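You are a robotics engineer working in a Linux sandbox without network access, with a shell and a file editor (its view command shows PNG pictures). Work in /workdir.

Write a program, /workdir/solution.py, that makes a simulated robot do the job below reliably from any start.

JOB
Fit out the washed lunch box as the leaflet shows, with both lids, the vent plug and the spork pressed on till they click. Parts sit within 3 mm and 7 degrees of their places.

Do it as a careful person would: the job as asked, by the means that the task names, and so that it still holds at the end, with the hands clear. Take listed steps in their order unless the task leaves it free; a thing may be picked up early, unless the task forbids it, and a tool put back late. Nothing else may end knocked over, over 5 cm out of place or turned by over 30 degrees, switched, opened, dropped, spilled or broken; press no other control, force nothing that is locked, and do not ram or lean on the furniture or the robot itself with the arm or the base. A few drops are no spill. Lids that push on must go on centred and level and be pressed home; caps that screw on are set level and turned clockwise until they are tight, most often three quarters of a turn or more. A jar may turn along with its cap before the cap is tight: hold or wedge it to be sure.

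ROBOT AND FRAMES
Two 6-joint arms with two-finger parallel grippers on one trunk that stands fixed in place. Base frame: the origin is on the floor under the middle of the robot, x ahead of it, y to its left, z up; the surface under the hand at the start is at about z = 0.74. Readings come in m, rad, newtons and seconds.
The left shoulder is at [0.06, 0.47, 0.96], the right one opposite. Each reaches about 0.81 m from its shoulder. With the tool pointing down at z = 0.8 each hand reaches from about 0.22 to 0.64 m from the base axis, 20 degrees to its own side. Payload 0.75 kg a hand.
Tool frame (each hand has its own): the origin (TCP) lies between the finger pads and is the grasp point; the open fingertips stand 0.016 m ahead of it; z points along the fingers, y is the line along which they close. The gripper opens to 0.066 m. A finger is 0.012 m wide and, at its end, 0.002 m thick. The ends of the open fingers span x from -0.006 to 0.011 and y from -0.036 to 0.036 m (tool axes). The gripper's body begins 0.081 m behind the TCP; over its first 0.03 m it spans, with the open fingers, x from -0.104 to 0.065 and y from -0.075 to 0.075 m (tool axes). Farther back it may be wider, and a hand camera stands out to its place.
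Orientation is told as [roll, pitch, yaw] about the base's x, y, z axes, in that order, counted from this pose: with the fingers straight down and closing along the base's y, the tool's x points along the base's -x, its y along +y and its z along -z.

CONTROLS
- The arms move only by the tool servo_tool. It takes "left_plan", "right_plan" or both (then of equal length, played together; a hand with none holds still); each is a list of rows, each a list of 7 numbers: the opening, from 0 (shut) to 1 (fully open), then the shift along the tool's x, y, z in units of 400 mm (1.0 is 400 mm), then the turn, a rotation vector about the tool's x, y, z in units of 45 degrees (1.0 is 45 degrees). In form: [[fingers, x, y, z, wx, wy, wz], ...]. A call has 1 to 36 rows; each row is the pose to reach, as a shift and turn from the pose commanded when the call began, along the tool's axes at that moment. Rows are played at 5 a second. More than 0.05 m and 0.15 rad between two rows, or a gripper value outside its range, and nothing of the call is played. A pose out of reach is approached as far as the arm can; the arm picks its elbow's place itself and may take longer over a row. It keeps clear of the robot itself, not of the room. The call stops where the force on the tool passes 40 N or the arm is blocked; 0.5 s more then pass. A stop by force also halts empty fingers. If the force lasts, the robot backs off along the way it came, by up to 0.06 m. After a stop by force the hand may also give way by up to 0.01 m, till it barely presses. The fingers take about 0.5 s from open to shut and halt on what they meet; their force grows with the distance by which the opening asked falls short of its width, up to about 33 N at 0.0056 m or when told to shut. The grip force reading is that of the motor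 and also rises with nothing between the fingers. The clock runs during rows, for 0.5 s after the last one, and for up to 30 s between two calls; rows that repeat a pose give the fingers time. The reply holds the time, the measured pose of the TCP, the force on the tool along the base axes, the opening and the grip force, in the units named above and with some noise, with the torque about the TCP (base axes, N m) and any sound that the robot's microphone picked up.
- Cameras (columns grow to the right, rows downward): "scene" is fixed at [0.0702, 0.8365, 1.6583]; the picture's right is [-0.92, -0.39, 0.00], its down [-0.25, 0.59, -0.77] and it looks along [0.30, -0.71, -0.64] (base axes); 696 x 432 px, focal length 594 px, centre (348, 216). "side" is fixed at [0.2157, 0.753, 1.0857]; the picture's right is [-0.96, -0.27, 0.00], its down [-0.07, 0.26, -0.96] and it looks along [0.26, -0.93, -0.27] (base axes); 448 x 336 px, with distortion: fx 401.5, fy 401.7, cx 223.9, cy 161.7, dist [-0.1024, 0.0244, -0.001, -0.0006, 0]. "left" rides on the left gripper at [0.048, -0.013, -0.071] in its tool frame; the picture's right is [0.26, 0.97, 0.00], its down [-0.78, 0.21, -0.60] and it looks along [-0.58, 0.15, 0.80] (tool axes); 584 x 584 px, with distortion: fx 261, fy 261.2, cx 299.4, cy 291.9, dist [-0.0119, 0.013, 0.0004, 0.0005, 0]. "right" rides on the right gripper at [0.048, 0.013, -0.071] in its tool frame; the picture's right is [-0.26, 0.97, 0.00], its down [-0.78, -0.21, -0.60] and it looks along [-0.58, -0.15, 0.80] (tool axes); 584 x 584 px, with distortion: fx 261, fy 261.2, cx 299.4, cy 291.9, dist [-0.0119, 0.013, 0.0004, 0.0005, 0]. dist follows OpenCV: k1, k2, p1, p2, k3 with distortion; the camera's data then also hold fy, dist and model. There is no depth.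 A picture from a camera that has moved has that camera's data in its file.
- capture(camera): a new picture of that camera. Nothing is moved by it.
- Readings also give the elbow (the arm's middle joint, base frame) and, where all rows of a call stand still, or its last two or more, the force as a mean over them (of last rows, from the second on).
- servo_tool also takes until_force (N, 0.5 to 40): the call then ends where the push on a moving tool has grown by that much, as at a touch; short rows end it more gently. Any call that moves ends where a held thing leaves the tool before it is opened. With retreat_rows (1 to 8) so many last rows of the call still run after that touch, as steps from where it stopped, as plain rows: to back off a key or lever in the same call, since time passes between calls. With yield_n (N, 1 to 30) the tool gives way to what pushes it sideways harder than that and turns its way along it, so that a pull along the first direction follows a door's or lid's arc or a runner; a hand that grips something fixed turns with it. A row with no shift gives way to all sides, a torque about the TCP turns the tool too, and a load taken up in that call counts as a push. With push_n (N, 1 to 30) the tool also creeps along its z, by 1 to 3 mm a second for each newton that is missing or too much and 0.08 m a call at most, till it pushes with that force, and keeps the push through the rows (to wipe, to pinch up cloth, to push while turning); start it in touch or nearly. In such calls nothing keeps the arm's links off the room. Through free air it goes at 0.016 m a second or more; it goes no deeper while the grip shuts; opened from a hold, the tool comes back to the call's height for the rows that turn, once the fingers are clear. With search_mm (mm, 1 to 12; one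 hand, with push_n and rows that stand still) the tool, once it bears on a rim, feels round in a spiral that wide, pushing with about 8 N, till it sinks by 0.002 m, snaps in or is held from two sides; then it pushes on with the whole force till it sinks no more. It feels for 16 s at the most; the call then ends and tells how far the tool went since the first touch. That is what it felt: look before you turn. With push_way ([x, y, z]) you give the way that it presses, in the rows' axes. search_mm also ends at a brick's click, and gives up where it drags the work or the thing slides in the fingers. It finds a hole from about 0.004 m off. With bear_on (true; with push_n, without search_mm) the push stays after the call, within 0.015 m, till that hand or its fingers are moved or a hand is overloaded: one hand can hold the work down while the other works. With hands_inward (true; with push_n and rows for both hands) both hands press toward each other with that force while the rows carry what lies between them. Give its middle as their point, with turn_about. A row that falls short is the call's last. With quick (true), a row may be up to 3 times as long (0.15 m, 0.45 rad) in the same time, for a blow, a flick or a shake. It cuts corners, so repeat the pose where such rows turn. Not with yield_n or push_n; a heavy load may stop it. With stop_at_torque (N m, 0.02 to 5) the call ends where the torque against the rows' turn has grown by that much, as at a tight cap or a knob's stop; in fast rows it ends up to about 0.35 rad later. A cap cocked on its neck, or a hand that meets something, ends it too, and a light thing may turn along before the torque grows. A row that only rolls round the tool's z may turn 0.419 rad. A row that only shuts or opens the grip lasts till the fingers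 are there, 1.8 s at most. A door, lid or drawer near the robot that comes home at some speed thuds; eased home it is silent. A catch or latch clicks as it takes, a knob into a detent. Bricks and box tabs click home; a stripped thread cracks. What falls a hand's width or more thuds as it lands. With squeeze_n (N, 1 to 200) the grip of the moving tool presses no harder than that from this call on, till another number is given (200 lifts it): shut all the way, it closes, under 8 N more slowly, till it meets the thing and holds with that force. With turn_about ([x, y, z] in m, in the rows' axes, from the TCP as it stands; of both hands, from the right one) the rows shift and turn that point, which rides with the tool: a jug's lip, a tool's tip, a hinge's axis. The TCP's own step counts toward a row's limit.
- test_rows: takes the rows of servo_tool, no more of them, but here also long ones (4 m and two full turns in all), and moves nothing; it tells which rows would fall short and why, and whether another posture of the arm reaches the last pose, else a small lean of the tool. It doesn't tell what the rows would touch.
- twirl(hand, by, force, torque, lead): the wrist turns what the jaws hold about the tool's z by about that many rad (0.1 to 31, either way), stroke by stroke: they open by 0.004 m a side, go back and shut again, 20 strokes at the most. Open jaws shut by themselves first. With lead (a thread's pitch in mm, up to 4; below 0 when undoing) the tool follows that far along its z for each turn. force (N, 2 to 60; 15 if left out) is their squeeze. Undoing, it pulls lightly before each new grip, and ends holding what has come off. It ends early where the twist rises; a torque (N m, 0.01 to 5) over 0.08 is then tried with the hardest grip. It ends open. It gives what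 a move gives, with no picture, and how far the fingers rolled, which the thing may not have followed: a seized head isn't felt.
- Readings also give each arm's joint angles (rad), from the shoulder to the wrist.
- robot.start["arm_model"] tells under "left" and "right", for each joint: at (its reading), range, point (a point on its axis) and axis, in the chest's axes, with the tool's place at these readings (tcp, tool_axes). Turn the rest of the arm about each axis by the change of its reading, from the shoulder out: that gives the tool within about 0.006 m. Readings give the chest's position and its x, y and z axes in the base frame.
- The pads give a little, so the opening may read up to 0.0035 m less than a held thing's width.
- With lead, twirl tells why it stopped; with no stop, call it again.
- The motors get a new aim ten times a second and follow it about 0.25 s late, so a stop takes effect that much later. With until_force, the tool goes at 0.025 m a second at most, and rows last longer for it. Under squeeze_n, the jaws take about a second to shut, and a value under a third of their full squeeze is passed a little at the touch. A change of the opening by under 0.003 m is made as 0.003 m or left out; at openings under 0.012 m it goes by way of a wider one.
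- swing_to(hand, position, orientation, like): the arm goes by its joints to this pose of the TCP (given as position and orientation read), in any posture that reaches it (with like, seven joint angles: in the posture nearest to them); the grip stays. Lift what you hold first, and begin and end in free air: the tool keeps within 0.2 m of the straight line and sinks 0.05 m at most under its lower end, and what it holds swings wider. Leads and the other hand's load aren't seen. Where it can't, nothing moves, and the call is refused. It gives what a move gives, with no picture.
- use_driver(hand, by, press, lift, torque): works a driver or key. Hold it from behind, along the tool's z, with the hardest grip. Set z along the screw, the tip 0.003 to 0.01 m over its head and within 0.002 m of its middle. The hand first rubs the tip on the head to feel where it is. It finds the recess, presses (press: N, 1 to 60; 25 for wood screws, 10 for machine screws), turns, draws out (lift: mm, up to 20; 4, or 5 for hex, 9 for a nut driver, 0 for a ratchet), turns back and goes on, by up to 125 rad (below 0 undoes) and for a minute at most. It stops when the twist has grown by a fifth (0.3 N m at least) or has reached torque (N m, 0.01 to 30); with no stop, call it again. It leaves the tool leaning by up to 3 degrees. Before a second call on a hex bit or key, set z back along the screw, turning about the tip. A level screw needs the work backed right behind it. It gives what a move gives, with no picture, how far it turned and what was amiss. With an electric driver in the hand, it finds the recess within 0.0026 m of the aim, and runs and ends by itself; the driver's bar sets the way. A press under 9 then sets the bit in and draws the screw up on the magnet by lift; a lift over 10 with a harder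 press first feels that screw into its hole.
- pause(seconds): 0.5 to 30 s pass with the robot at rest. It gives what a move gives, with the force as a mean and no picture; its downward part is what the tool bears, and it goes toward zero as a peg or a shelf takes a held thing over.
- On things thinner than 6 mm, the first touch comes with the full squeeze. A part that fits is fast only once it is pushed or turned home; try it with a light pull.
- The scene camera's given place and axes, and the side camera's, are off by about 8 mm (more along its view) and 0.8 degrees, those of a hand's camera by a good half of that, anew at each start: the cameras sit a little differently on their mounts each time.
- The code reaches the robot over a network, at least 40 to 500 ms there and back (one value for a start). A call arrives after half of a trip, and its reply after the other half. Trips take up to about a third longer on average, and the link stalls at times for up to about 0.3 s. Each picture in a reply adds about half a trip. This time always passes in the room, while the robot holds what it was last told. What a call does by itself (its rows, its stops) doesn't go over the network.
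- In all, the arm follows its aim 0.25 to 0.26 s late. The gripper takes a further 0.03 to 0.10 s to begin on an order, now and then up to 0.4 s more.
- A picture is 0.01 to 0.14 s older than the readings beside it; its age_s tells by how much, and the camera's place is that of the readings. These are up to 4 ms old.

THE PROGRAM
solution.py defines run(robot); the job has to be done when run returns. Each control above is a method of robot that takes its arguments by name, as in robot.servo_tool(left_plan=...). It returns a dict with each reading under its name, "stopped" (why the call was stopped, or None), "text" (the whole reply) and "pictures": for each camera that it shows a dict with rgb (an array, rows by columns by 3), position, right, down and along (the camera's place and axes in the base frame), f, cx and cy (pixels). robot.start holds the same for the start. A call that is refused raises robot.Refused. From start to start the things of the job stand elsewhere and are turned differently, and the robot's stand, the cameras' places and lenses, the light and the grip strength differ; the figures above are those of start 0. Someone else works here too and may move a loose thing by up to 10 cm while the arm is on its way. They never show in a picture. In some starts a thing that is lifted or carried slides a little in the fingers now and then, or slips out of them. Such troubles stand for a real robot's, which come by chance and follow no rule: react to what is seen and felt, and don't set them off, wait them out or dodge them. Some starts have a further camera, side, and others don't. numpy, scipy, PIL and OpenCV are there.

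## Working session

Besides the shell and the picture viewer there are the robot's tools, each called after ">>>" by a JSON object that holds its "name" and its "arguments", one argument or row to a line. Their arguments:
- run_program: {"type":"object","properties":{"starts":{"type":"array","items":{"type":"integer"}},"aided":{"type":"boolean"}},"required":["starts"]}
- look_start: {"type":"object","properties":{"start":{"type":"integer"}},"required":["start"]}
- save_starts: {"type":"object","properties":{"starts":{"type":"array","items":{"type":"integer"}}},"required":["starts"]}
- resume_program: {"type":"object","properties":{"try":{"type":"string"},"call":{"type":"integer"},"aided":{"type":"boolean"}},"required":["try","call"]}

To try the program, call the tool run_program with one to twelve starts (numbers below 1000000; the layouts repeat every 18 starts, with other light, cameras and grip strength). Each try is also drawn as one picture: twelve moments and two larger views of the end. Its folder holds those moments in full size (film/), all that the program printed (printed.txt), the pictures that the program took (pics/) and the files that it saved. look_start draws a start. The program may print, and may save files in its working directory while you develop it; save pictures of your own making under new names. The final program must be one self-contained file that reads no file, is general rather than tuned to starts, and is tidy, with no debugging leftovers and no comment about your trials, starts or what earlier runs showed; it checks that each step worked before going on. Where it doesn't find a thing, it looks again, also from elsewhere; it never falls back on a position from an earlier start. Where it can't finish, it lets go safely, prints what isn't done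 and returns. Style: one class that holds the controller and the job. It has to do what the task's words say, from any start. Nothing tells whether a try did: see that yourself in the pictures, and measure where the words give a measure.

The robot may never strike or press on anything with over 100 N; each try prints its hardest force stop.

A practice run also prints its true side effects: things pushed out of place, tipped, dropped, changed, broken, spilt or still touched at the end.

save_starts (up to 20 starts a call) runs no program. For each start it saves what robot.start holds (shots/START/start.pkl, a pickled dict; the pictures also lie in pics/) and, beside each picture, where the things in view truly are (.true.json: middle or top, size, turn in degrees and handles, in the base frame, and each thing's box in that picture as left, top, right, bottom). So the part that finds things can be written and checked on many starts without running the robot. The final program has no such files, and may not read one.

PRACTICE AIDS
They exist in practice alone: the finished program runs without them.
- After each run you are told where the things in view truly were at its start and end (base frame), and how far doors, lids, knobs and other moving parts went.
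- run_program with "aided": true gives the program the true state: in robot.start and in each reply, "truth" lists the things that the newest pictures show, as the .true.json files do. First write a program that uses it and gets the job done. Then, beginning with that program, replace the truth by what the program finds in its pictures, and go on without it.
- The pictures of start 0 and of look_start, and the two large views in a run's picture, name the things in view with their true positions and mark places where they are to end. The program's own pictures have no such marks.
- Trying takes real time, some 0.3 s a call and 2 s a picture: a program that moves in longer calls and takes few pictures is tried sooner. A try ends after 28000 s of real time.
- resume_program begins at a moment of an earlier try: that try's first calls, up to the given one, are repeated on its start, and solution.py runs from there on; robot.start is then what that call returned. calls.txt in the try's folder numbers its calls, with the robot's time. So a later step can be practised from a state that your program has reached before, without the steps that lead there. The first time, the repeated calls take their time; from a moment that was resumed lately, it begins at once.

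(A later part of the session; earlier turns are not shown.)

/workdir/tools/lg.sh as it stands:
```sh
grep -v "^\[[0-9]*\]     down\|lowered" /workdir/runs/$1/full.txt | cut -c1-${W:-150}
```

View /workdir/view/a.png

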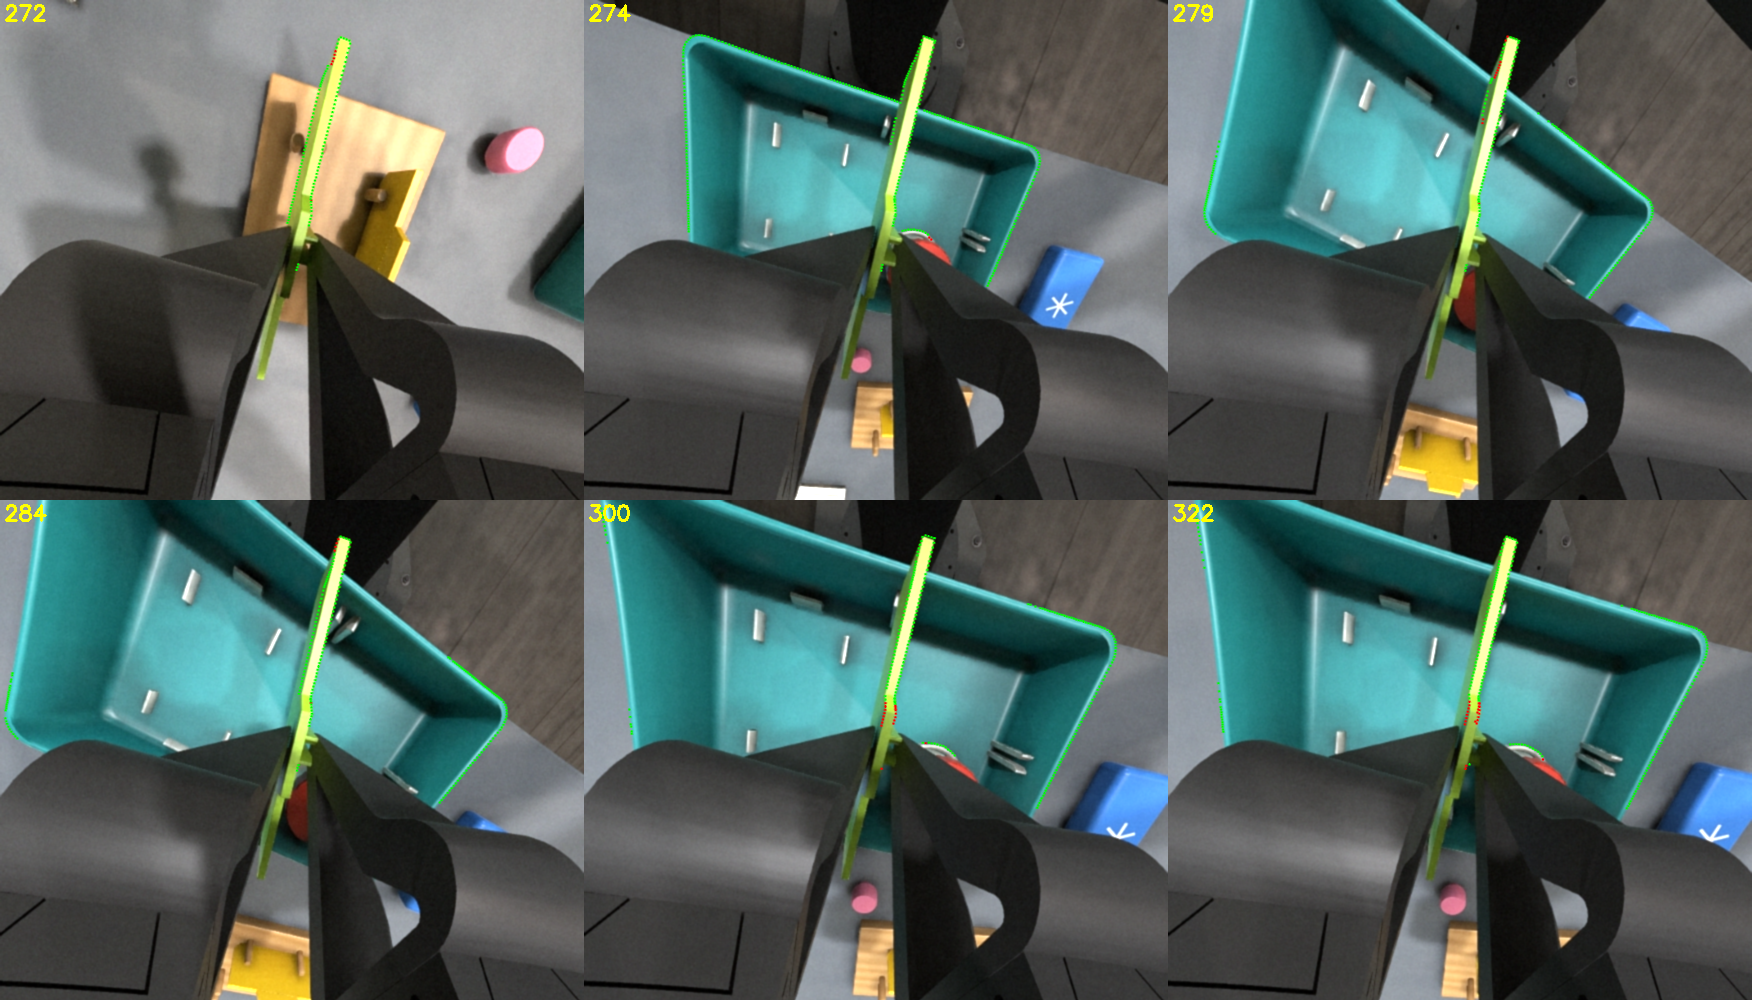

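```bash
cd /workdir; sh tools/lg.sh 021_start2 | sed -n '/MARK ice pack/,$p' | cut -c1-135 | head -24; echo ......; sh tools/lg.sh 021_start8 | sed -n '/MARK ice pack/,$p' | cut -c1-135 | head -24; echo .....;  sh tools/lg.sh 021_start5 | sed -n '/MARK pot lid/,$p' | cut -c1-135 | grep -v "  other\|  press" | head -100
```

```text
MARK ice pack 454
[457] track lid 523 0.97 [-2.  -1.6  0.7  0.1 -0.2 -0.1] [0.1 0.  0.2 0.2 0.2 0.1] -0.11 
[457] flip [(523, 0.97), (439, 0.76)]
[457] ===== lid right 0.41 -10.0
[461] track lid 495 0.83 [-0.4 -0.4  0.   0.1  0.   0. ] [0.1 0.  0.1 0.1 0.1 0.1] -0.18 
[461] flip [(495, 0.82), (402, 0.63)]
[468] closed 13.2 [-0.4  0.  -2.7] 0.2 32.7
[470] grip lid 349 0.86 [ 0.1 -0.2 -0.6  0.  -0.1 -0. ] -0.27 
[472]   other 324 0.79 [-0.2 -0.1 -0.  -0.   0.  -0. ]
[472] grip lid 328 0.78 [-0.1 -0.   0.  -0.   0.  -0. ] -0.25 
[472] veiled 166 0.83 [-1.3  1.3 -1.   0.1  0.5  0.3] [0.1 0.2 0.3 0.3 0.1 0. ]
[476] grip lid 354 0.83 [-0. -0. -0. -0. -0.  0.] -0.23 
[476] veiled 137 0.93 [ 4.6 -0.3 -0.6  0.  -0.2  0.1] [10.   0.2  0.3  0.3  0.2  0.1]
Setback: the box is not where it was
[480] track box 202 0.95 [ 0.  -0.3 -0.1 -0.1 -0.4  0.1] [0.1 0.1 0.3 0.2 0.2 0.1] -0.1 
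[480] ===== lid right 0.23 -10.0
[483]   other 333 0.81 [ 0.2  0.   6.5  0.1 -0.3 -0. ]
[483] grip lid 44 0.11 [ 0.3  0.1  0.2  0.2 -0.1 -0.5] -0.17 SLID
[483] veiled 157 0.78 [-0.2  0.2  0.2  0.1  0.6 -0.2] [0.1 0.2 0.3 0.3 0.1 0. ]
[487] grip lid 340 0.84 [ 0.  -0.  -0.1  0.1 -0.1  0.1] -0.2 
[487] veiled 137 0.94 [ 4.4 -0.1 -0.7  0.1 -0.2  0.1] [10.   0.2  0.4  0.3  0.2  0.1]
Setback: the box is not where it was
[491] track box 207 0.97 [ 0.3 -0.8 -0.6 -0.  -0.6  0.1] [0.1 0.1 0.3 0.2 0.2 0.1] -0.2 
[491] ===== lid right 0.23 -10.0
......
MARK ice pack 442
[445] track lid 653 0.97 [ 0.5  0.7  0.   0.1  0.1 -0. ] [0.1 0.  0.2 0.2 0.2 0.1] -0.08 
[445] flip [(654, 0.97), (562, 0.79)]
[445] ===== lid right 0.85 -10.0
[449] track lid 525 0.92 [-0.5 -0.7  0.1  0.2 -0.2 -0. ] [0.1 0.  0.1 0.1 0.1 0.1] -0.23 
[449] flip [(521, 0.91), (429, 0.69)]
[457] closed 13.2 [-0.5  0.  -0.1] -0.09 32.8
[459]   other 334 0.78 [ 1.  -0.6 -0.4  0.3  0.1 -0.3]
[459] grip lid 327 0.79 [ 1.2 -0.6 -0.4  0.4  0.1 -0.3] -0.16 
[461] grip lid 335 0.8 [-0.   0.1  0.1  0.  -0.   0. ] -0.2 
[461] veiled 170 0.89 [-1.3  0.  -0.1  0.3  0.3 -0.4] [0.1 0.2 0.3 0.3 0.1 0.1]
[466] grip lid 337 0.81 [-0. -0.  0. -0.  0.  0.] -0.19 
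[466] veiled 239 0.69 [64.9  0.2 -0.1  0.  -0.3  0.1] [0.4 0.2 0.3 0.3 0.2 0.1]
[466] line up 45.0 [-63.  -14.9  -1.6   0.1   0.1   0. ]
[470]   other 318 0.77 [-0.   0.1  0.1  0.  -0.   0. ]
[470] grip lid 323 0.76 [ 0.   0.1 -0.   0.1 -0.   0. ] -0.18 
[470] veiled 78 0.54 [ 4.8 -0.2 -0.3 -0.   0.1 -0. ] [10.   0.2  0.3  0.3  0.3  0.1]
Setback: the box is not where it was
[474] track box 129 0.52 [-13.1  -1.4   0.4  -0.2   0.1  -0. ] [0.2 0.2 0.4 0.2 0.2 0.1] 0.16 wide
[478] track box 202 0.93 [-0.  -0.3 -0.4 -0.   0.4 -0.1] [0.1 0.2 0.3 0.2 0.2 0.1] -0.09 
[480] track box 205 0.93 [-0.3 -0.2  0.   0.   0.   0. ] [0.1 0.2 0.3 0.2 0.2 0.1] -0.1 
[484] track box 91 0.98 [ 1.1 -1.7 -0.1 -0.1 -0.2 -0.1] [0.3 0.3 0.7 0.3 0.3 0.1] -0.05 
[484] flip [(92, 0.98), (126, 0.67)]
Setback: the fingers do not get down beside the box
.....
MARK pot lid 215
[218] track long divider 140 0.89 [ 0.2  0.5  0.6  0.   0.1 -0. ] [0.1 0.2 0.4 0.2 0.2 0.1] -0.0 
[218] flip [(141, 0.89), (130, 0.84)]
[218] ===== long divider left 0.84 -5.0
[222] track long divider 127 0.89 [ 0.5  0.3 -0.4 -0.2  0.  -0.1] [0.1 0.1 0.4 0.2 0.2 0.1] 0.03 
[222] flip [(127, 0.89), (96, 0.69)]
[229] closed 8.0 [-0.  -0.  -0.4] -0.29 32.5
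[231] grip long divider 90 0.92 [ 0.4  0.1 -0.6  0.2  0.   0.1] 0.06 
[232] STOPPED stopped in row 5 (left hand): the held thing left the tool; the commanded pose is now the measured one
Setback: the long divider slipped out of the fingers
[237] track box 202 0.96 [-0.1  1.   0.4 -0.1 -0.1  0.5] [0.1 0.2 0.3 0.2 0.2 0.1] 0.14 
[239] track long divider 150 0.91 [ -4.6  10.2  10.5   0.1  -0.  -10.4] [0.1 0.2 0.4 0.2 0.2 0.1] -0.01 wide
[239] flip [(149, 0.9), (142, 0.89)]
[239] ===== long divider left 0.79 5.0
[243] track long divider 115 0.9 [ 0.8 -2.   0.1 -0.1 -0.1 -0. ] [0.2 0.1 0.4 0.2 0.3 0.1] 0.21 
[243] flip [(114, 0.89), (96, 0.77)]
[251] closed 8.0 [ 0.4 -0.   2.1] 0.25 33.3
[253] grip long divider 82 0.94 [-2.2 -0.5  1.   0.1 -0.9  0.5] -0.14 
[256] grip long divider 51 0.57 [-0.   0.   0.2  0.  -0.2  0. ] -0.24 
[256] track box 274 0.98 [ 0.6 -0.3  0.5  0.2 -0.1 -0. ] [0.1 0.1 0.3 0.2 0.2 0. ] 0.15 
[261] grip long divider 84 0.95 [-0.  -0.   0.1  0.1 -0.1  0. ] -0.05 
[261] track box 314 0.97 [ 0.1  0.1  0.1  0.1 -0.  -0. ] [0.1 0.1 0.2 0.1 0.3 0. ] 0.21 
[261] line up 64.0 [ 0.5  0.8 -0.7 -0.1 -0.1 -0.1]
[269] grip long divider 84 0.95 [ 0.   0.   0.1  0.1 -0.   0. ] -0.09 
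[269] track box 318 0.98 [-0.  -0.3 -0.2 -0.   0.   0. ] [0.1 0.1 0.2 0.1 0.3 0. ] 0.22 
[271] grip long divider 51 0.58 [-0.1 -0.   0.1  0.1  0.2 -0. ] -0.05 
[271] track box 255 0.99 [ 0.1  0.3  0.  -0.1  0.1  0. ] [0.1 0.1 0.1 0.1 0.1 0. ] 0.18 
[275] sunk 42.76 [-1.4 -1.  42.4 -0.2  0.3 -0.1]
[275] BLOCKED
[282] grip long divider 83 0.94 [-0.   0.   0.1  0.1 -0.1  0.1] -0.06 
[282] track box 312 0.97 [ 0.3 -1.2  0.   0.1 -0.1  0. ] [0.1 0.1 0.2 0.1 0.3 0. ] 0.18 
[282] line up 64.0 [ 0.  -0.5  0.2  0.5  0.2  0.2]
[286] grip long divider 83 0.94 [-0.   0.   0.1  0.1 -0.1  0. ] -0.09 
[286] track box 339 0.98 [-0.   0.2  0.2  0.   0.  -0. ] [0.1 0.1 0.2 0.1 0.3 0. ] 0.17 
[288] grip long divider 57 0.64 [-0.   0.   0.1  0.1  0.1  0. ] -0.19 
[288] track box 270 0.99 [ 0.1  0.2 -0.  -0.   0.1  0. ] [0.1 0.1 0.1 0.1 0.1 0. ] 0.17 
[295] sunk 42.87 [-0.2 -1.5 41.9 -0.8  1.   0.1]
[295] BLOCKED
[301] grip long divider 85 0.97 [-0.  -0.   0.   0.1  0.2 -0. ] 0.05 
[301] track box 315 0.97 [ 0.3  0.4 -0.1  0.  -0.1  0.3] [0.1 0.1 0.2 0.1 0.3 0. ] 0.16 
[301] line up 64.0 [ 0.5  0.  -1.1 -0.1  0.   0.5]
[306] grip long divider 83 0.94 [ 0.   0.   0.1 -0.   0.1 -0. ] -0.03 
[306] track box 329 0.98 [ 0.1  0.3  0.1  0.  -0.  -0. ] [0.1 0.1 0.2 0.1 0.3 0. ] 0.27 
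[308] grip long divider 51 0.58 [-0.1 -0.1  0.1  0.1  0.2  0. ] -0.02 
[308] track box 248 0.98 [-0.1 -0.3 -0.3 -0.   0.1  0.1] [0.1 0.1 0.1 0.1 0.1 0. ] 0.18 
[319] sunk 8.48 [-0.2 -0.6  7.9 -0.4  0.6 -0.1]
[322] snaps 0
[323] track box 242 0.96 [ 2.5 -2.5 -0.1  0.  -0.  -0.1] [0.1 0.1 0.1 0.1 0.1 0. ] 0.31 
[323] measure long divider 39 0.42 [-0.9 -0.7  0.1  0.   0.  -0. ] [0.3 0.2 0.5 0.2 0.2 0.2]
TRUE long divider [11.  -0.2  4. ] 90 tilt 0 [0.744, 0.792]
MARK long divider 324
[326] track short divider 107 0.91 [-0.4  2.4  0.8  0.1 -0.  -0.3] [0.1 0.1 0.5 0.2 0.2 0.1] -0.09 
[326] ===== short divider left 3.05 -10.0
[330] track short divider 95 0.86 [ 0.7  0.2 -0.5 -0.1 -0.1 -0.1] [0.3 0.1 0.4 0.2 0.3 0.1] -0.01 
[337] closed 2.2 [-0.6 -0.  -1.9] -0.47 33.1
[339] grip short divider 73 0.9 [ 0.4 -0.1 -0.6  0.5  0.1  0.2] -0.0 
[341] grip short divider 73 0.9 [-0.1  0.1 -0.1 -0.1 -0.   0.2] -0.03 
[341] track box 357 0.93 [-1.3  0.1 -0.1 -0.1 -0.1 -0. ] [0.2 0.2 0.3 0.2 0.2 0.1] 0.09 
[345] grip short divider 69 0.84 [ 0.1 -0.   0.1 -0.1 -0.1 -0.1] 0.02 
[345] track box 422 0.94 [ 0.2  0.1  0.1 -0.2  0.3  0.1] [0.2 0.1 0.2 0.2 0.1 0.1] 0.07 
[345] line up 64.0 [ 0.8 -0.7 -1.6 -0.4  0.1 -0.2]
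[353] grip short divider 67 0.82 [ 0.   0.   0.  -0.1 -0.  -0. ] 0.03 
[353] track box 460 0.94 [ 0.2 -0.2 -0.1 -0.  -0.  -0. ] [0.2 0.1 0.2 0.2 0.1 0.1] 0.03 
[355] grip short divider 75 0.91 [-0.2  0.1 -0.   0.  -0.1  0.1] -0.03 
[355] track box 398 0.94 [-0.1  0.1 -0.   0.4 -0.   0. ] [0.3 0.1 0.2 0.2 0.1 0.1] 0.09 
[365] sunk 12.4 [-0.6  0.5 12.4 -0.1  0.   0.1]
[368] snaps 0
[369] track box 380 0.94 [ 0.1 -0.1 -0.1 -0.1 -0.  -0. ] [0.3 0.2 0.2 0.3 0.1 0.1] 0.07 
[369] measure short divider 40 0.48 [ 0.5 -0.2 -0.  -0.   0.   0.4] [0.4 0.2 0.5 0.2 0.2 0.2]
TRUE short divider [50.  -0.9  4. ] 0 tilt 0 [0.744, 0.792]
MARK short divider 370
[372] track ice pack 166 0.98 [-0.8 -1.   1.   0.3  0.  -0.2] [0.1 0.1 0.4 0.3 0.3 0.1] -0.19 
[372] ===== ice pack left 0.81 0.0
[376] track ice pack 181 0.97 [-0.5 -0.6  0.1  0.1  0.  -0.1] [0.1 0.1 0.3 0.2 0.3 0.1] -0.02 
[383] closed 41.0 [-1.6 -0.  -1.6] 0.03 33.2
[385] grip ice pack 150 0.91 [-0.5  0.  -0.3  0.2 -0.4  0.4] -0.02 
[387] grip ice pack 130 0.79 [ 0.2 -0.5  1.2 -0.   0.5 -0.1] -1.22 SLID
[387] track box 244 0.99 [ 0.9  0.8  0.3 -0.  -0.1 -0. ] [0.2 0.1 0.4 0.2 0.3 0. ] -0.0 
[392] grip ice pack 148 0.91 [ 0.1  0.1  0.6  0.  -0.3 -0.3] -0.6 
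[392] track box 187 0.99 [ 0.1  0.2  0.4  0.1 -0.1  0. ] [0.1 0.1 0.3 0.2 0.2 0. ] -0.02 
[392] line up 66.0 [ 0.5  0.7  0.8  0.1 -0.2 -0.3]
[399] grip ice pack 142 0.87 [ 0.3 -0.4  1.3  0.1  0.2  0.3] -1.48 
[399] track box 124 0.98 [-0.3 -0.   0.  -0.3  0.2  0.2] [0.1 0.1 0.2 0.3 0.2 0.1] 0.05 
[399] line up 18.0 [ 0.4 -0.4 -0.  -0.2 -0.   0.4]
[406] grip ice pack 137 0.84 [-0.4 -0.2  1.5  0.   0.3 -0. ] -1.71 
[406] sunk 2.6 [-0.   1.1  2.2 -0.4 -0.1 -0. ]
[409] snaps 0
[410] track box 169 0.99 [ 1.2 -0.9 -0.2  0.1 -0.1  0. ] [0.1 0.2 0.2 0.2 0.1 0.1] -0.02 
[410] measure ice pack 139 0.83 [ 1.  -0.7  0.3 -0.1  0.  -0.1] [0.1 0.1 0.3 0.2 0.2 0.1]
TRUE ice pack [-41.   -0.3   4. ] 180 tilt 0 [0.744, 0.766]
MARK ice pack 411
[414] track lid 639 0.93 [ 0.8  0.9  0.6 -0.1 -0.2 -0. ] [0.1 0.1 0.2 0.2 0.2 0.1] -0.02 
[414] flip [(640, 0.93), (526, 0.78)]
[414] ===== lid right 1.26 15.0
[418] track lid 557 0.88 [-0.8  0.9  0.1  0.2 -0.2 -0.1] [0.1 0.1 0.1 0.1 0.1 0.1] -0.15 
[418] flip [(560, 0.88), (479, 0.72)]
[425] closed 13.2 [-0.6  0.  -1.6] -0.65 33.3
[427] grip lid 361 0.89 [ 1.   0.3 -0.1 -0.3  0.2 -0.1] -0.21 
[429] grip lid 343 0.85 [-0.   0.   0.   0.1 -0.   0. ] -0.23 
[429] veiled 138 0.9 [-2.7 -5.4  6.2  0.2 -0.8 -0.6] [0.2 0.2 0.4 0.3 0.2 0.1]
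```

```bash
cd /workdir; ls; ls tools src; wc -l src/*.py; cat tools/build.sh; cat solution.py; cat tools/devjob.py
```

```text
pics
runs
shots
solution.py
src
start0
tools
view
src:
a_head.py
b2_const.py
b_shapes.py
c_core.py
d_survey.py
e_plan.py
f_hand.py
g_job.py

tools:
__pycache__
build.sh
bundle.py
c1.py
c2.py
col.py
dev.py
devjob.py
ed.py
f1.py
f2.py
f3.py
job.py
lay.py
lay2.py
lg.sh
m1.py
m2.pkl
m2.py
m3.py
meas.py
mont.py
o1.py
o2.py
o3.py
o4.py
o5.py
o6.py
off.py
p1.py
p2.py
plan.py
show.py
showh.py
showlog.py
slips.py
slips2.py
t1.py
t10.py
t11.py
t12.py
t13.py
t14.py
t15.py
t16.py
t17.py
t18.py
t19.py
t2.py
t20.py
t3.py
t4.py
t5.py
t6.py
t7.py
t8.py
t9.py
vis.py
  215 src/a_head.py
   22 src/b2_const.py
   92 src/b_shapes.py
  482 src/c_core.py
  192 src/d_survey.py
  225 src/e_plan.py
  286 src/f_hand.py
  108 src/g_job.py
 1622 total
cd /workdir/src; cat $(ls [a-z]*_*.py | sort -t_ -k1,1) > /workdir/tools/job.py
import sys; sys.path.insert(0,'/workdir/tools')
from devjob import *
def run(robot): full(robot)
"""logging wrapper used while developing"""
import sys,pickle,traceback,time
sys.path.insert(0,'/workdir/tools')
from off import *
class Tap:
    def __init__(s,robot): s.r=robot;s.start=robot.start;s.Refused=robot.Refused;s.calls=[];s.truth={t['name']:t for t in robot.start.get('truth',[])};s.job=None
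    def __getattr__(s,n):
        def f(**kw):
            r=getattr(s.r,n)(**kw);rec=dict(r);J=s.job
            for t in r.get('truth') or []: s.truth[t['name']]=t
            if rec.get('pictures'):
                rec['pictures']={k:{**p,'rgb':cv2.imencode('.png',p['rgb'])[1]} for k,p in rec['pictures'].items()}
            st=state(J) if J is not None and n=='capture' else None
            s.calls.append((n,kw,rec,st));return r
        return f
    def true(s,name): return tpose(list(s.truth.values()),name)
def state(J): return pickle.dumps({k:v for k,v in vars(J).items() if k not in('robot','views') and not callable(v) and not(k=='reading' and v is J.robot.start)})
def mark(J,T,label):
    J.reading=T.pause(seconds=.5);T.calls[-1]=T.calls[-1][:3]+(state(J),);print('MARK',label,len(T.calls))
def devrun(robot,body,cls=None,resume=None):
    T=Tap(robot)
    if resume:
        D=load(resume[0]);J=(cls or LunchBoxJob)(SimpleNamespace(start=D['start']));J.robot=T;vars(J).update(pickle.loads(D['calls'][resume[1]-1][3]));T.start=D['start']
        T.calls=D['calls'][:resume[1]]
        for c in T.calls:
            for t in c[2].get('truth') or []: T.truth[t['name']]=t
    else: J=(cls or LunchBoxJob)(T)
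    T.job=J
    try: body(J,T)
    except BaseException: traceback.print_exc(file=sys.stdout)
    finally: pickle.dump(dict(start=T.start,calls=T.calls,arms=J.arms,where=J.where),open('log.pkl','wb'))
def compare(J,T):
    G=J.where['box']@inv(T.true('box'))
    for n in SHAPES:
        t=T.true(n)
        if t is None: continue
        if n not in J.where: print('  MISSING',n);continue
        d=inv(G@t)@J.where[n];s=SHAPES[n].symmetry
        print('  %s %s yaw %.1f'%(n,(d[:3,3]/MM).round(1),((yaw_of(d)/DEG+s/2)%s-s/2) if s else 0),end=';')
    print()
def load(run):
    D=pickle.load(open(glob.glob(f'/workdir/runs/{run}*')[0]+'/log.pkl','rb'));return D
def shots(D): return [i for i,c in enumerate(D['calls']) if c[0]=='capture']
def viewat(D,i,final=False):
    """job state and view at call i"""
    J=LunchBoxJob(SimpleNamespace(start=D['start']));n,kw,rec,st=D['calls'][i];st=pickle.loads(st)
    if isinstance(st,dict): vars(J).update(st)
    else: J.arms,J.where,rd=st;J.reading=rd or J.reading
    if final:
        for h in HANDS: J.arms[h].errors=D['arms'][h].errors
    h=kw['camera'];p=dict(rec['pictures'][h]);p['rgb']=cv2.imdecode(p['rgb'],1)
    return J,J.view_of(h,p,J.reading[h+'_width']),rec.get('truth')
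def trace(D):
    """commanded and measured joints after every motion call"""
    J=LunchBoxJob(SimpleNamespace(start=D['start']));aim={h:J.read_pose(h) for h in HANDS};out=[]
    for i,(n,kw,rec,st) in enumerate(D['calls']):
        if n=='capture':continue
        J.reading=rec
        if n=='servo_tool':
            h=[k for k in kw if k.endswith('_plan')][0][:-5];aim[h]=aim[h]@nudge(np.array(kw[h+'_plan'][-1][1:])*ROW_UNITS)
            if rec['stopped']:aim[h]=J.read_pose(h)
            out.append(SimpleNamespace(i=i,h=h,cmd=joints_of(h,aim[h]),q=J.joints(h),aim=aim[h],pose=J.read_pose(h),rec=rec,rows=len(kw[h+'_plan'])))
    return out
np.set_printoptions(precision=1,suppress=True,linewidth=200)
def rel(T,name,host='box'):
    t=next(t for t in T.truth.values() if t['name']==TN.get(name,name));d=inv(T.true(host))@T.true(name);print('TRUE',name,d[:3,3]/MM,round(yaw_of(d)/DEG),'tilt',t['tilt'],t['foot_top_z'])
class DevJob(LunchBoxJob):
    def stage(s,label):
        T=s.robot
        if T.truth:
            if label=='survey': compare(s,T)
            elif label in SEATS:
                try: rel(T,label,'lid' if SEATS[label].host=='lid' else 'box')
                except Exception as e: print('no truth',e)
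        mark(s,T,label)
def full(robot,resume=None,body=None):
    import contextlib
    def rest(J,T):
        if not resume: return J.run()
        J.survey=lambda:None
        if resume[2:]!=('arrange',): J.arrange0=J.arrange
        first=J.persist
        def persist(step,*a):
            if step.__name__=='arrange' and resume[2:]!=('arrange',): return
            if a and a[0] in J.fitted and (not SEATS[a[0]].clicks or a[0] in J.clicked): return
            return first(step,*a)
        J.persist=persist;J.run()
    with open('full.txt','w',buffering=1) as f, contextlib.redirect_stdout(f): devrun(robot,body or rest,DevJob,resume and resume[:2])
    print(''.join(l for l in open('full.txt') if l.startswith(('Setback','Given','The lunch','Trace')))[-400:])
```

```bash
cd /workdir; cat src/a_head.py src/b_shapes.py src/b2_const.py
```

```text
"""Fit out the lunch box as its leaflet shows.

Poses are 4 x 4 matrices in metres. The shapes of the things are given in millimetres, in frames
at the middle of their undersides. The hand cameras fit these shapes to the pictures; the same
fits tell how far the arms truly are from their readings.
"""
from copy import copy
from types import SimpleNamespace

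import cv2
import numpy as np
from numpy.linalg import inv, norm
from scipy.optimize import least_squares

MM = 0.001
DEG = np.pi / 180
TABLE = 0.74
HANDS = ("left", "right")

# ---------------------------------------------------------------- geometry


def turn(vector):
    """Rotation matrices of rotation vectors."""
    vector = np.asarray(vector, float)
    angle = norm(vector, axis=-1)[..., None, None]
    cross = np.cross(np.eye(3), vector[..., None, :])
    return (np.eye(3) + np.sinc(angle / np.pi) * cross
            + 0.5 * np.sinc(angle / (2 * np.pi)) ** 2 * cross @ cross)


def turn_of(matrix):
    """Rotation vector of a rotation by less than half a turn."""
    axis = 0.5 * (matrix[[2, 0, 1], [1, 2, 0]] - matrix[[1, 2, 0], [2, 0, 1]])
    return axis / np.sinc(np.arctan2(norm(axis), 0.5 * (np.trace(matrix) - 1)) / np.pi)


def about(axis, angle):
    """Rotation about the x (0), y (1) or z (2) axis."""
    return turn(np.multiply.outer(angle, np.eye(3)[axis]))


def frame(rotation=np.eye(3), position=(0, 0, 0)):
    shape = np.broadcast_shapes(np.shape(rotation)[:-2], np.shape(position)[:-1])
    pose = np.zeros(shape + (4, 4))
    pose[..., :3, :3], pose[..., :3, 3], pose[..., 3, 3] = rotation, position, 1
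    return pose


def level(x, y, z=TABLE, yaw=0.0):
    return frame(about(2, yaw), np.stack(np.broadcast_arrays(x, y, z), -1))


def nudge(step):
    """Pose of a shift and a rotation vector."""
    return frame(turn(step[3:]), step[:3])


def step_of(pose):
    return np.r_[pose[:3, 3], turn_of(pose[:3, :3])]


def raised(pose, height):
    return frame(position=(0, 0, height)) @ pose


def apply(pose, points):
    return points @ np.swapaxes(pose[..., :3, :3], -1, -2) + pose[..., None, :3, 3]


def yaw_of(pose):
    return np.arctan2(pose[..., 1, 0], pose[..., 0, 0])


def lean_of(pose):
    return np.arccos(np.clip(pose[..., 2, 2], -1, 1))


def flatten(pose, z=None):
    return level(pose[0, 3], pose[1, 3], pose[2, 3] if z is None else z, yaw_of(pose))


def wrap(angle):
    return (angle + np.pi) % (2 * np.pi) - np.pi


def ramp(value, low, high):
    return np.clip((value - low) / (high - low), 0, 1)


# ---------------------------------------------------------------- arms

SHOULDER = {"left": np.array([0.06, 0.47, 0.96]), "right": np.array([0.06, -0.47, 0.96])}
UPPER_ARM, UPPER_BEND, FOREARM, WRIST_TO_TOOL = np.hypot(0.3, 0.06), np.arctan2(0.06, 0.3), 0.3, 0.1997
JOINT_LOW = np.array([-1.6, -1.1, 0.42, -1.7, 0.25, -2.75])
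JOINT_HIGH = np.array([1.6, 1.195, 3.0, 1.7, 2.1, 2.75])
STIFFNESS = np.array([80.0, 390, 320, 45, 105, 50])
CORRECTION = np.array([4, 0.01, 0.01, 5, 6, 10]) / 1000
DOWN = np.diag([-1.0, 1, -1])
FULL_OPENING = 0.066
PAD = np.array([0.0034, 0, 0.016])      # middle of the fingertips in the tool frame


def tool_pose(hand, joints):
    """Waist, shoulder, elbow, forearm roll, wrist pitch and tool roll to the tool's pose."""
    q = np.moveaxis(joints, -1, 0)
    waist = about(2, q[0])
    forearm = waist @ about(1, q[1] + q[2])
    tool = forearm @ about(2, q[3]) @ about(1, q[4]) @ about(2, q[5])
    upper = waist @ about(1, q[1] + UPPER_BEND)
    return frame(tool, SHOULDER[hand] + UPPER_ARM * upper[..., 2] + FOREARM * forearm[..., 2]
                 + WRIST_TO_TOOL * tool[..., 2])


def joints_of(hand, pose):
    """Inverse of tool_pose; out of reach the elbow comes out nearly straight."""
    x, y, z = np.moveaxis(pose[..., :3, 3] - WRIST_TO_TOOL * pose[..., :3, 2] - SHOULDER[hand], -1, 0)
    bend = (x * x + y * y + z * z - UPPER_ARM ** 2 - FOREARM ** 2) / (2 * UPPER_ARM * FOREARM)
    waist, elbow = np.arctan2(y, x), np.arccos(np.clip(bend, -1, 0.98))
    shoulder = (np.arctan2(np.hypot(x, y), z)
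                - np.arctan2(FOREARM * np.sin(elbow), UPPER_ARM + FOREARM * np.cos(elbow)))
    wrist = about(1, -shoulder - elbow) @ about(2, -waist) @ pose[..., :3, :3]
    return np.stack([waist, shoulder - UPPER_BEND, elbow + UPPER_BEND,
                     np.arctan2(wrist[..., 1, 2], wrist[..., 0, 2]), lean_of(wrist),
                     np.arctan2(wrist[..., 2, 1], -wrist[..., 2, 0])], -1)


def jacobian(hand, joints, point):
    """Shift of a point of the tool, and its turn, by each joint."""
    pose, moved = tool_pose(hand, joints), tool_pose(hand, joints + 1e-6 * np.eye(6))
    return np.array([np.r_[(each - pose)[:3] @ np.r_[point, 1], turn_of(each[:3, :3] @ pose[:3, :3].T)]
                     for each in moved]).T / 1e-6


def pointing(yaw, lean=0.0, toward=0.0):
    """Tool down and turned by yaw, with the fingertips then leant toward an azimuth."""
    return about(2, toward) @ about(1, -lean) @ about(2, yaw - toward) @ DOWN


def finger(opening, side, part):
    """Corners of a finger's tapered end, or of its root, in the tool frame."""
    sections = {"end": ((16, -1.6, 8.3, 0, 1.8), (-24, -15.4, 16.6, 3.6, 18.4)),
                "shank": ((-24, -15.4, 16.6, 1, 18.4), (-45, -21, 22, 1, 26)),
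                "root": ((-33, 10, 19, 0, 21), (-40, 10, 25, 0, 23), (-47, -21, 28, 0, 26),
                         (-62, -21, 28, 0, 34))}[part]
    return np.array([(x * MM, side * (opening / 2 + y * MM), z * MM) for z, x0, x1, y0, y1 in sections
                     for x in (x0, x1) for y in (y0, y1)])


def grid(x, y, z):
    return np.stack(np.meshgrid(x, y, z), -1).reshape(-1, 3) * MM


GRIPPER_BODY = np.vstack([grid(np.linspace(-104, 65, 10), np.linspace(-75, 75, 9), -81),
                          grid((45, 65), (-30, -10, 10, 30), -60), grid((-104, 65), (-75, 0, 75), (-111, -135))])


def gripper(opening):
    """Points on the gripper's underside, and how much room each needs."""
    corners = np.array([finger(opening, side, part) for side in (-1, 1) for part in ("end", "shank")])
    points = np.linspace(corners[:, :4], corners[:, 4:], 7)
    points = np.linspace(points[..., :2, :], points[..., 2:, :], 3).reshape(-1, 3)
    return np.vstack([points, GRIPPER_BODY]), np.r_[np.zeros(len(points)), np.full(len(GRIPPER_BODY), 0.008)]


# ---------------------------------------------------------------- shapes

# hue, its tolerance (degrees), and the saturations between which a pixel comes to count
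COLOURS = {"teal": (180, 18, 0.1, 0.5), "pale teal": (176, 26, 0.09, 0.2),
           "green": (72, 16, 0.4, 0.6), "yellow": (44, 7.5, 0.55, 0.7),
           "blue": (215, 14, 0.25, 0.45), "red": (5, 9, 0.35, 0.55),
           "orange": (24, 9, 0.5, 0.66), "wood": (31, 9, 0.25, 0.4), "pink": (343, 12, 0.17, 0.32)}


def circle(radius, z, x=0, y=0):
    angle = np.linspace(0, 2 * np.pi, 40, endpoint=False)
    return np.c_[x + radius * np.cos(angle), y + radius * np.sin(angle), np.full(40, z)] * MM


def rounded(half_x, half_y, radius, z, x=0, y=0):
    angle = (np.arange(4)[:, None] + np.linspace(0, 1, 5)).ravel() * np.pi / 2
    corner = np.repeat([(1, 1), (-1, 1), (-1, -1), (1, -1)], 5, 0) * (half_x - radius, half_y - radius)
    return np.c_[corner + radius * np.c_[np.cos(angle), np.sin(angle)] + (x, y), np.full(20, z)] * MM


def pillow(half_x, half_y, radius, low, high, x=0):
    """A block with all its edges rounded."""
    return np.vstack([rounded(half_x - radius * (1 - c), half_y - radius * (1 - c), radius * c, z, x)
                      for c, s in ((1, 0), (0.87, 0.5), (0.5, 0.87), (0.02, 1))
                      for z in (low + radius * (1 - s), high - radius * (1 - s))])


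def block(x, y, z):
    """Corners of a block from its ranges."""
    return np.array([(a, b, c) for a in x for b in y for c in z], float) * MM


def lump(colour, *points):
    """A convex piece, seen by its outline."""
    return SimpleNamespace(colour=colour, points=np.vstack(points), hole=False)


def hole(colour, *points):
    """A convex piece or an opening, seen by the colour round it."""
    return SimpleNamespace(colour=colour, points=np.vstack(points), hole=True)


def shape(pieces, solids, symmetry, glass=()):
    """Solids are blocks that hide and obstruct, glass only obstructs; symmetry is the least turn
    that changes nothing."""
    bounds = np.array([(solid.min(0), solid.max(0)) for solid in (*solids, *glass)])
    turns = frame(about(2, np.arange(0, 360, symmetry or 15) * DEG))
    return SimpleNamespace(pieces=pieces, solids=bounds, opaque=bounds[:len(solids)], symmetry=symmetry, turns=turns,
                           size=bounds[:, 1].max(0) - bounds[:, 0].min(0))


def divider(colour, half, *ribs):
    plate = block((-half, half), (-1.5, 1.5), (0, 36))
    tab = np.vstack([block((-17, 17), (-1.5, 1.5), (36,)), block((-13, 13), (-1.5, 1.5), (48,))])
    return shape([lump(colour, piece) for piece in (plate, tab, *ribs)], [plate, tab, *ribs],
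                 360 if ribs else 180)


SHAPES = {
    "box": shape(
        [lump("teal", rounded(93, 59, 9.8, 60), rounded(93, 59, 9.5, 4.8)),
         hole("teal", circle(23.2, 11.8, 49, -29), circle(23.2, 4, 49, -29))],
        [block((-93, 93), y, (0, 60)) for y in ((-59, -56.5), (56.5, 59))]
        + [block(x, (-59, 59), (0, 60)) for x in ((-93, -90.5), (90.5, 93))]
        + [block((2, 14), y, (0, 45)) for y in ((-57, -50), (50, 57))] + [block((84, 91), (-6, 6), (0, 45))], 360),
    "pot": shape([lump("white", circle(19, 40)), hole("white", circle(16, 40))],
                 [block((-19, 19), (-19, 19), (0, 40))], 0),
    "pot lid": shape([lump("red", circle(22.5, 0), circle(22.5, 12))],
                     [block((-21, 21), (-21, 21), (0, 12))], 0),
    "long divider": divider("green", 55.5, block((-4.5, 4.5), (-7.5, -1.5), (0, 36))),
    "short divider": divider("yellow", 39.5),
    "ice pack": shape([lump("blue", pillow(21, 47, 4, 0, 22))], [block((-21, 21), (-47, 47), (0, 22))], 180),
    "lid": shape(
        [lump("teal", rounded(36, 6.9, 3.5, 11.5), pillow(36, 6.9, 3.7, 26, 34)),
         lump("teal", circle(10, 10, 0, 36), circle(10, 18.4, 0, 36))]
        + [lump("teal", block((x - 4.9, x + 4.9), (-36 + 7.6 * side, -36 + 10 * side), (10, 16.2)))
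           for x in (-48, 8) for side in (-1, 1)]
        + [lump("teal", block((71.2 * side, 74 * side), (-43, -29), (10, 16))) for side in (-1, 1)]
        + [lump("pale teal", block((-80, 80), (51.1 * side, 55.6 * side), (5.8,))) for side in (-1, 1)]
        + [lump("pale teal", block((85.1 * side, 89.6 * side), (-46, 46), (5.8,))) for side in (-1, 1)],
        [block((-36, 36), (-7, 7), (10, 34)), block((-7, 7), (29, 43), (10, 18))], 360,
        glass=[block((-95, 95), (-61, 61), (6, 10))]),
    "plug": shape([lump("pink", circle(10, 8.7), circle(10, 20)), lump("pink", circle(3.5, 0), circle(5.5, 2), circle(5.5, 9))],
                  [block((-10, 10), (-10, 10), (9, 20))], 0),
    "spork": shape(
        [lump("orange", pillow(48.3, 6.4, 3.1, 4.8, 11.5, -21.7)),
         lump("orange", *(block((x,), (-y, y), z) for x, y, z in (
             (24.3, 6.5, (0, 7.3)), (38, 14.6, (1,)), (51, 15.9, (3.5,)), (70, 12.2, (2.5,)))))],
        [block((-70, 25), (-6.4, 6.4), (5, 11)), block((25, 70), (-16, 16), (0, 6))], 360),
    "rack": shape([lump("wood", block((-62, 62), (-45, 45), (0, 10)))],
                  [block((-62, 62), (-45, 45), (0, 10))], 180),
}
VEILED_BOX = [lump("tint", SHAPES["box"].pieces[0].points)]


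def pinches(*spots):
    """Tool poses that pinch a thing at (x, y, z), closing across a yaw, with every lean."""
    leans = np.arange(-45, 46, 5) * DEG
    return np.concatenate([frame(pointing(yaw * DEG, leans, yaw * DEG), np.array(spot) * MM)
                           for *spot, yaw in spots]) @ frame(position=(0, 0, 0.003) - PAD)


def handling(width, gap, release, *spots):
    """How wide a thing is at its grips, and how much wider the fingers open to take it and to let it go."""
    return SimpleNamespace(width=width * MM, gap=gap * MM, release=release * MM, grips=pinches(*spots))


HANDLING = {
    "box": handling(2.5, 16, 9, *((x, y, 44, yaw) for x in (-40, -16, 34) for y in (-57.8, 57.8) for yaw in (0, 180)),
                    *((x, y, 44, yaw) for x, y in ((-91.8, 0), (91.8, 26)) for yaw in (-90, 90))),
    "pot": handling(38, 16, 8, (0, 0, 26, 0)),
    "pot lid": handling(45, 14, 8, (0, 0, 5.5, 0)),
    "long divider": handling(9, 16, 8, (0, -3, 27, 0), (0, -3, 27, 180)),
    "short divider": handling(3, 16, 9, (0, 0, 35, 0)),
    "ice pack": handling(42, 14, 5, (0, 0, 12, 90)),
    "lid": handling(14, 16, 10, (0, 0, 18, 0), (0, 0, 18, 180)),
    "plug": handling(20, 16, 8, (0, 0, 14, 0)),
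    "spork": handling(13, 14, 8, (-14, 0, 6.5, 0), (-14, 0, 6.5, 180)),
}


def seat(host, x, y, z, yaw, stops, within, skew=0, drop=0, clicks=False):
    """A part's place in its host; the heights above it at which it is lined up, and under which it
    has entered. A part as long as its gap passes the rim skewed. One for whose grip there is no room
    is let go in its guides, and drops."""
    return SimpleNamespace(host=host, pose=level(x * MM, y * MM, z * MM, yaw * DEG), stops=np.array(stops) * MM,
                           within=within * MM, skew=skew * DEG, drop=drop * MM, clicks=clicks)


# in the leaflet's order
SEATS = {
    "pot": seat("box", 49, -29, 4, 0, (66, 16), 4),
    "pot lid": seat("pot", 0, 0, 32, 0, (35, 16), 4, clicks=True),
    "long divider": seat("box", 8, 0, 4, 90, (64, 51), 18, skew=16, drop=9),
    "short divider": seat("box", 50, 0, 4, 0, (64, 52), 22, skew=20, drop=13),
    "ice pack": seat("box", -43, 0, 4, 0, (66, 18), 4),
    "lid": seat("box", 0, 0, 54.5, 0, (45, 14), 4, clicks=True),
    "plug": seat("lid", 0, 36, 10, 0, (30, 14), 7.2, clicks=True),
    "spork": seat("lid", 0, -36, 10, 0, (30, 15), 5, clicks=True),
}
DIVIDERS = ("long divider", "short divider")
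SMALL_PARTS = ("pot", "pot lid", "ice pack", "plug")
ROW_UNITS = np.array([0.4] * 3 + [np.pi / 4] * 3)
MOUNT_SPREAD = np.array([3 * MM, 3 * MM, 7 * MM, 0.4 * DEG, 0.4 * DEG, 0.4 * DEG])
MOUNT_FLOOR = np.array([0.3 * MM, 0.3 * MM, 0.4 * MM, 0.12 * DEG, 0.12 * DEG, 0.12 * DEG])
ERROR_SPREAD = np.r_[np.array([1.2, 0.4, 0.4, 4, 2.5, 0.8]) * DEG, 6 * MM, 6 * MM, 4 * MM, MOUNT_SPREAD]
SIGHTING_FLOOR = np.array([0.4 * MM, 0.4 * MM, 0.4 * MM, 0.15 * DEG, 0.15 * DEG, 0.15 * DEG])
STANDING = np.array([10 * MM, 10 * MM, 0.7 * MM, 0.3 * DEG, 0.3 * DEG, 10 * DEG])
LOOSE = np.array([20 * MM, 20 * MM, 20 * MM, 5 * DEG, 5 * DEG, 10 * DEG])

FEET = {"long divider": (0.01,), "short divider": (0.01,), "spork": (0.012, 0)}
WORKSPACE = np.array([(0.2, -0.62), (0.74, 0.48)])
CALIBRATION_VIEWS = ((0, 10, 0.2), (-80, 20, 0.2), (-140, 10, 0.24), (140, 25, 0.24), (70, 10, 0.2), (0, 35, 0.22))
SAFE_HEIGHT = 0.9
LEAFLET_SLOPE = 0.4
PARKED = {hand: frame(pointing(0), (0.36, SHOULDER[hand][1], 1.02)) for hand in HANDS}
LIFT = 0.03
ROOM = {"rack": 0.012, "lid": 0.012, "long divider": 0.012, "short divider": 0.012}
BLEEDING = 0.3
UNMOVED = np.array([1.5 * MM, 1.5 * MM, 0.7 * MM, 0.3 * DEG, 0.3 * DEG, 1 * DEG])
IN_HAND = np.array([0.4 * MM, 0.3 * MM, 0.3 * MM, 0.3 * DEG, 0.3 * DEG, 0.3 * DEG])
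SEATED = np.array([1.5 * MM, 1.5 * MM, 0.5 * MM, 0.2 * DEG, 0.2 * DEG, 2 * DEG])
SLIPPED = np.array([1.2 * MM, 0.6 * MM, 0.8 * MM, 0.6 * DEG, 0.7 * DEG, 0.7 * DEG])
ROW6 = np.array([MM] * 3 + [DEG] * 3)  #dev
```

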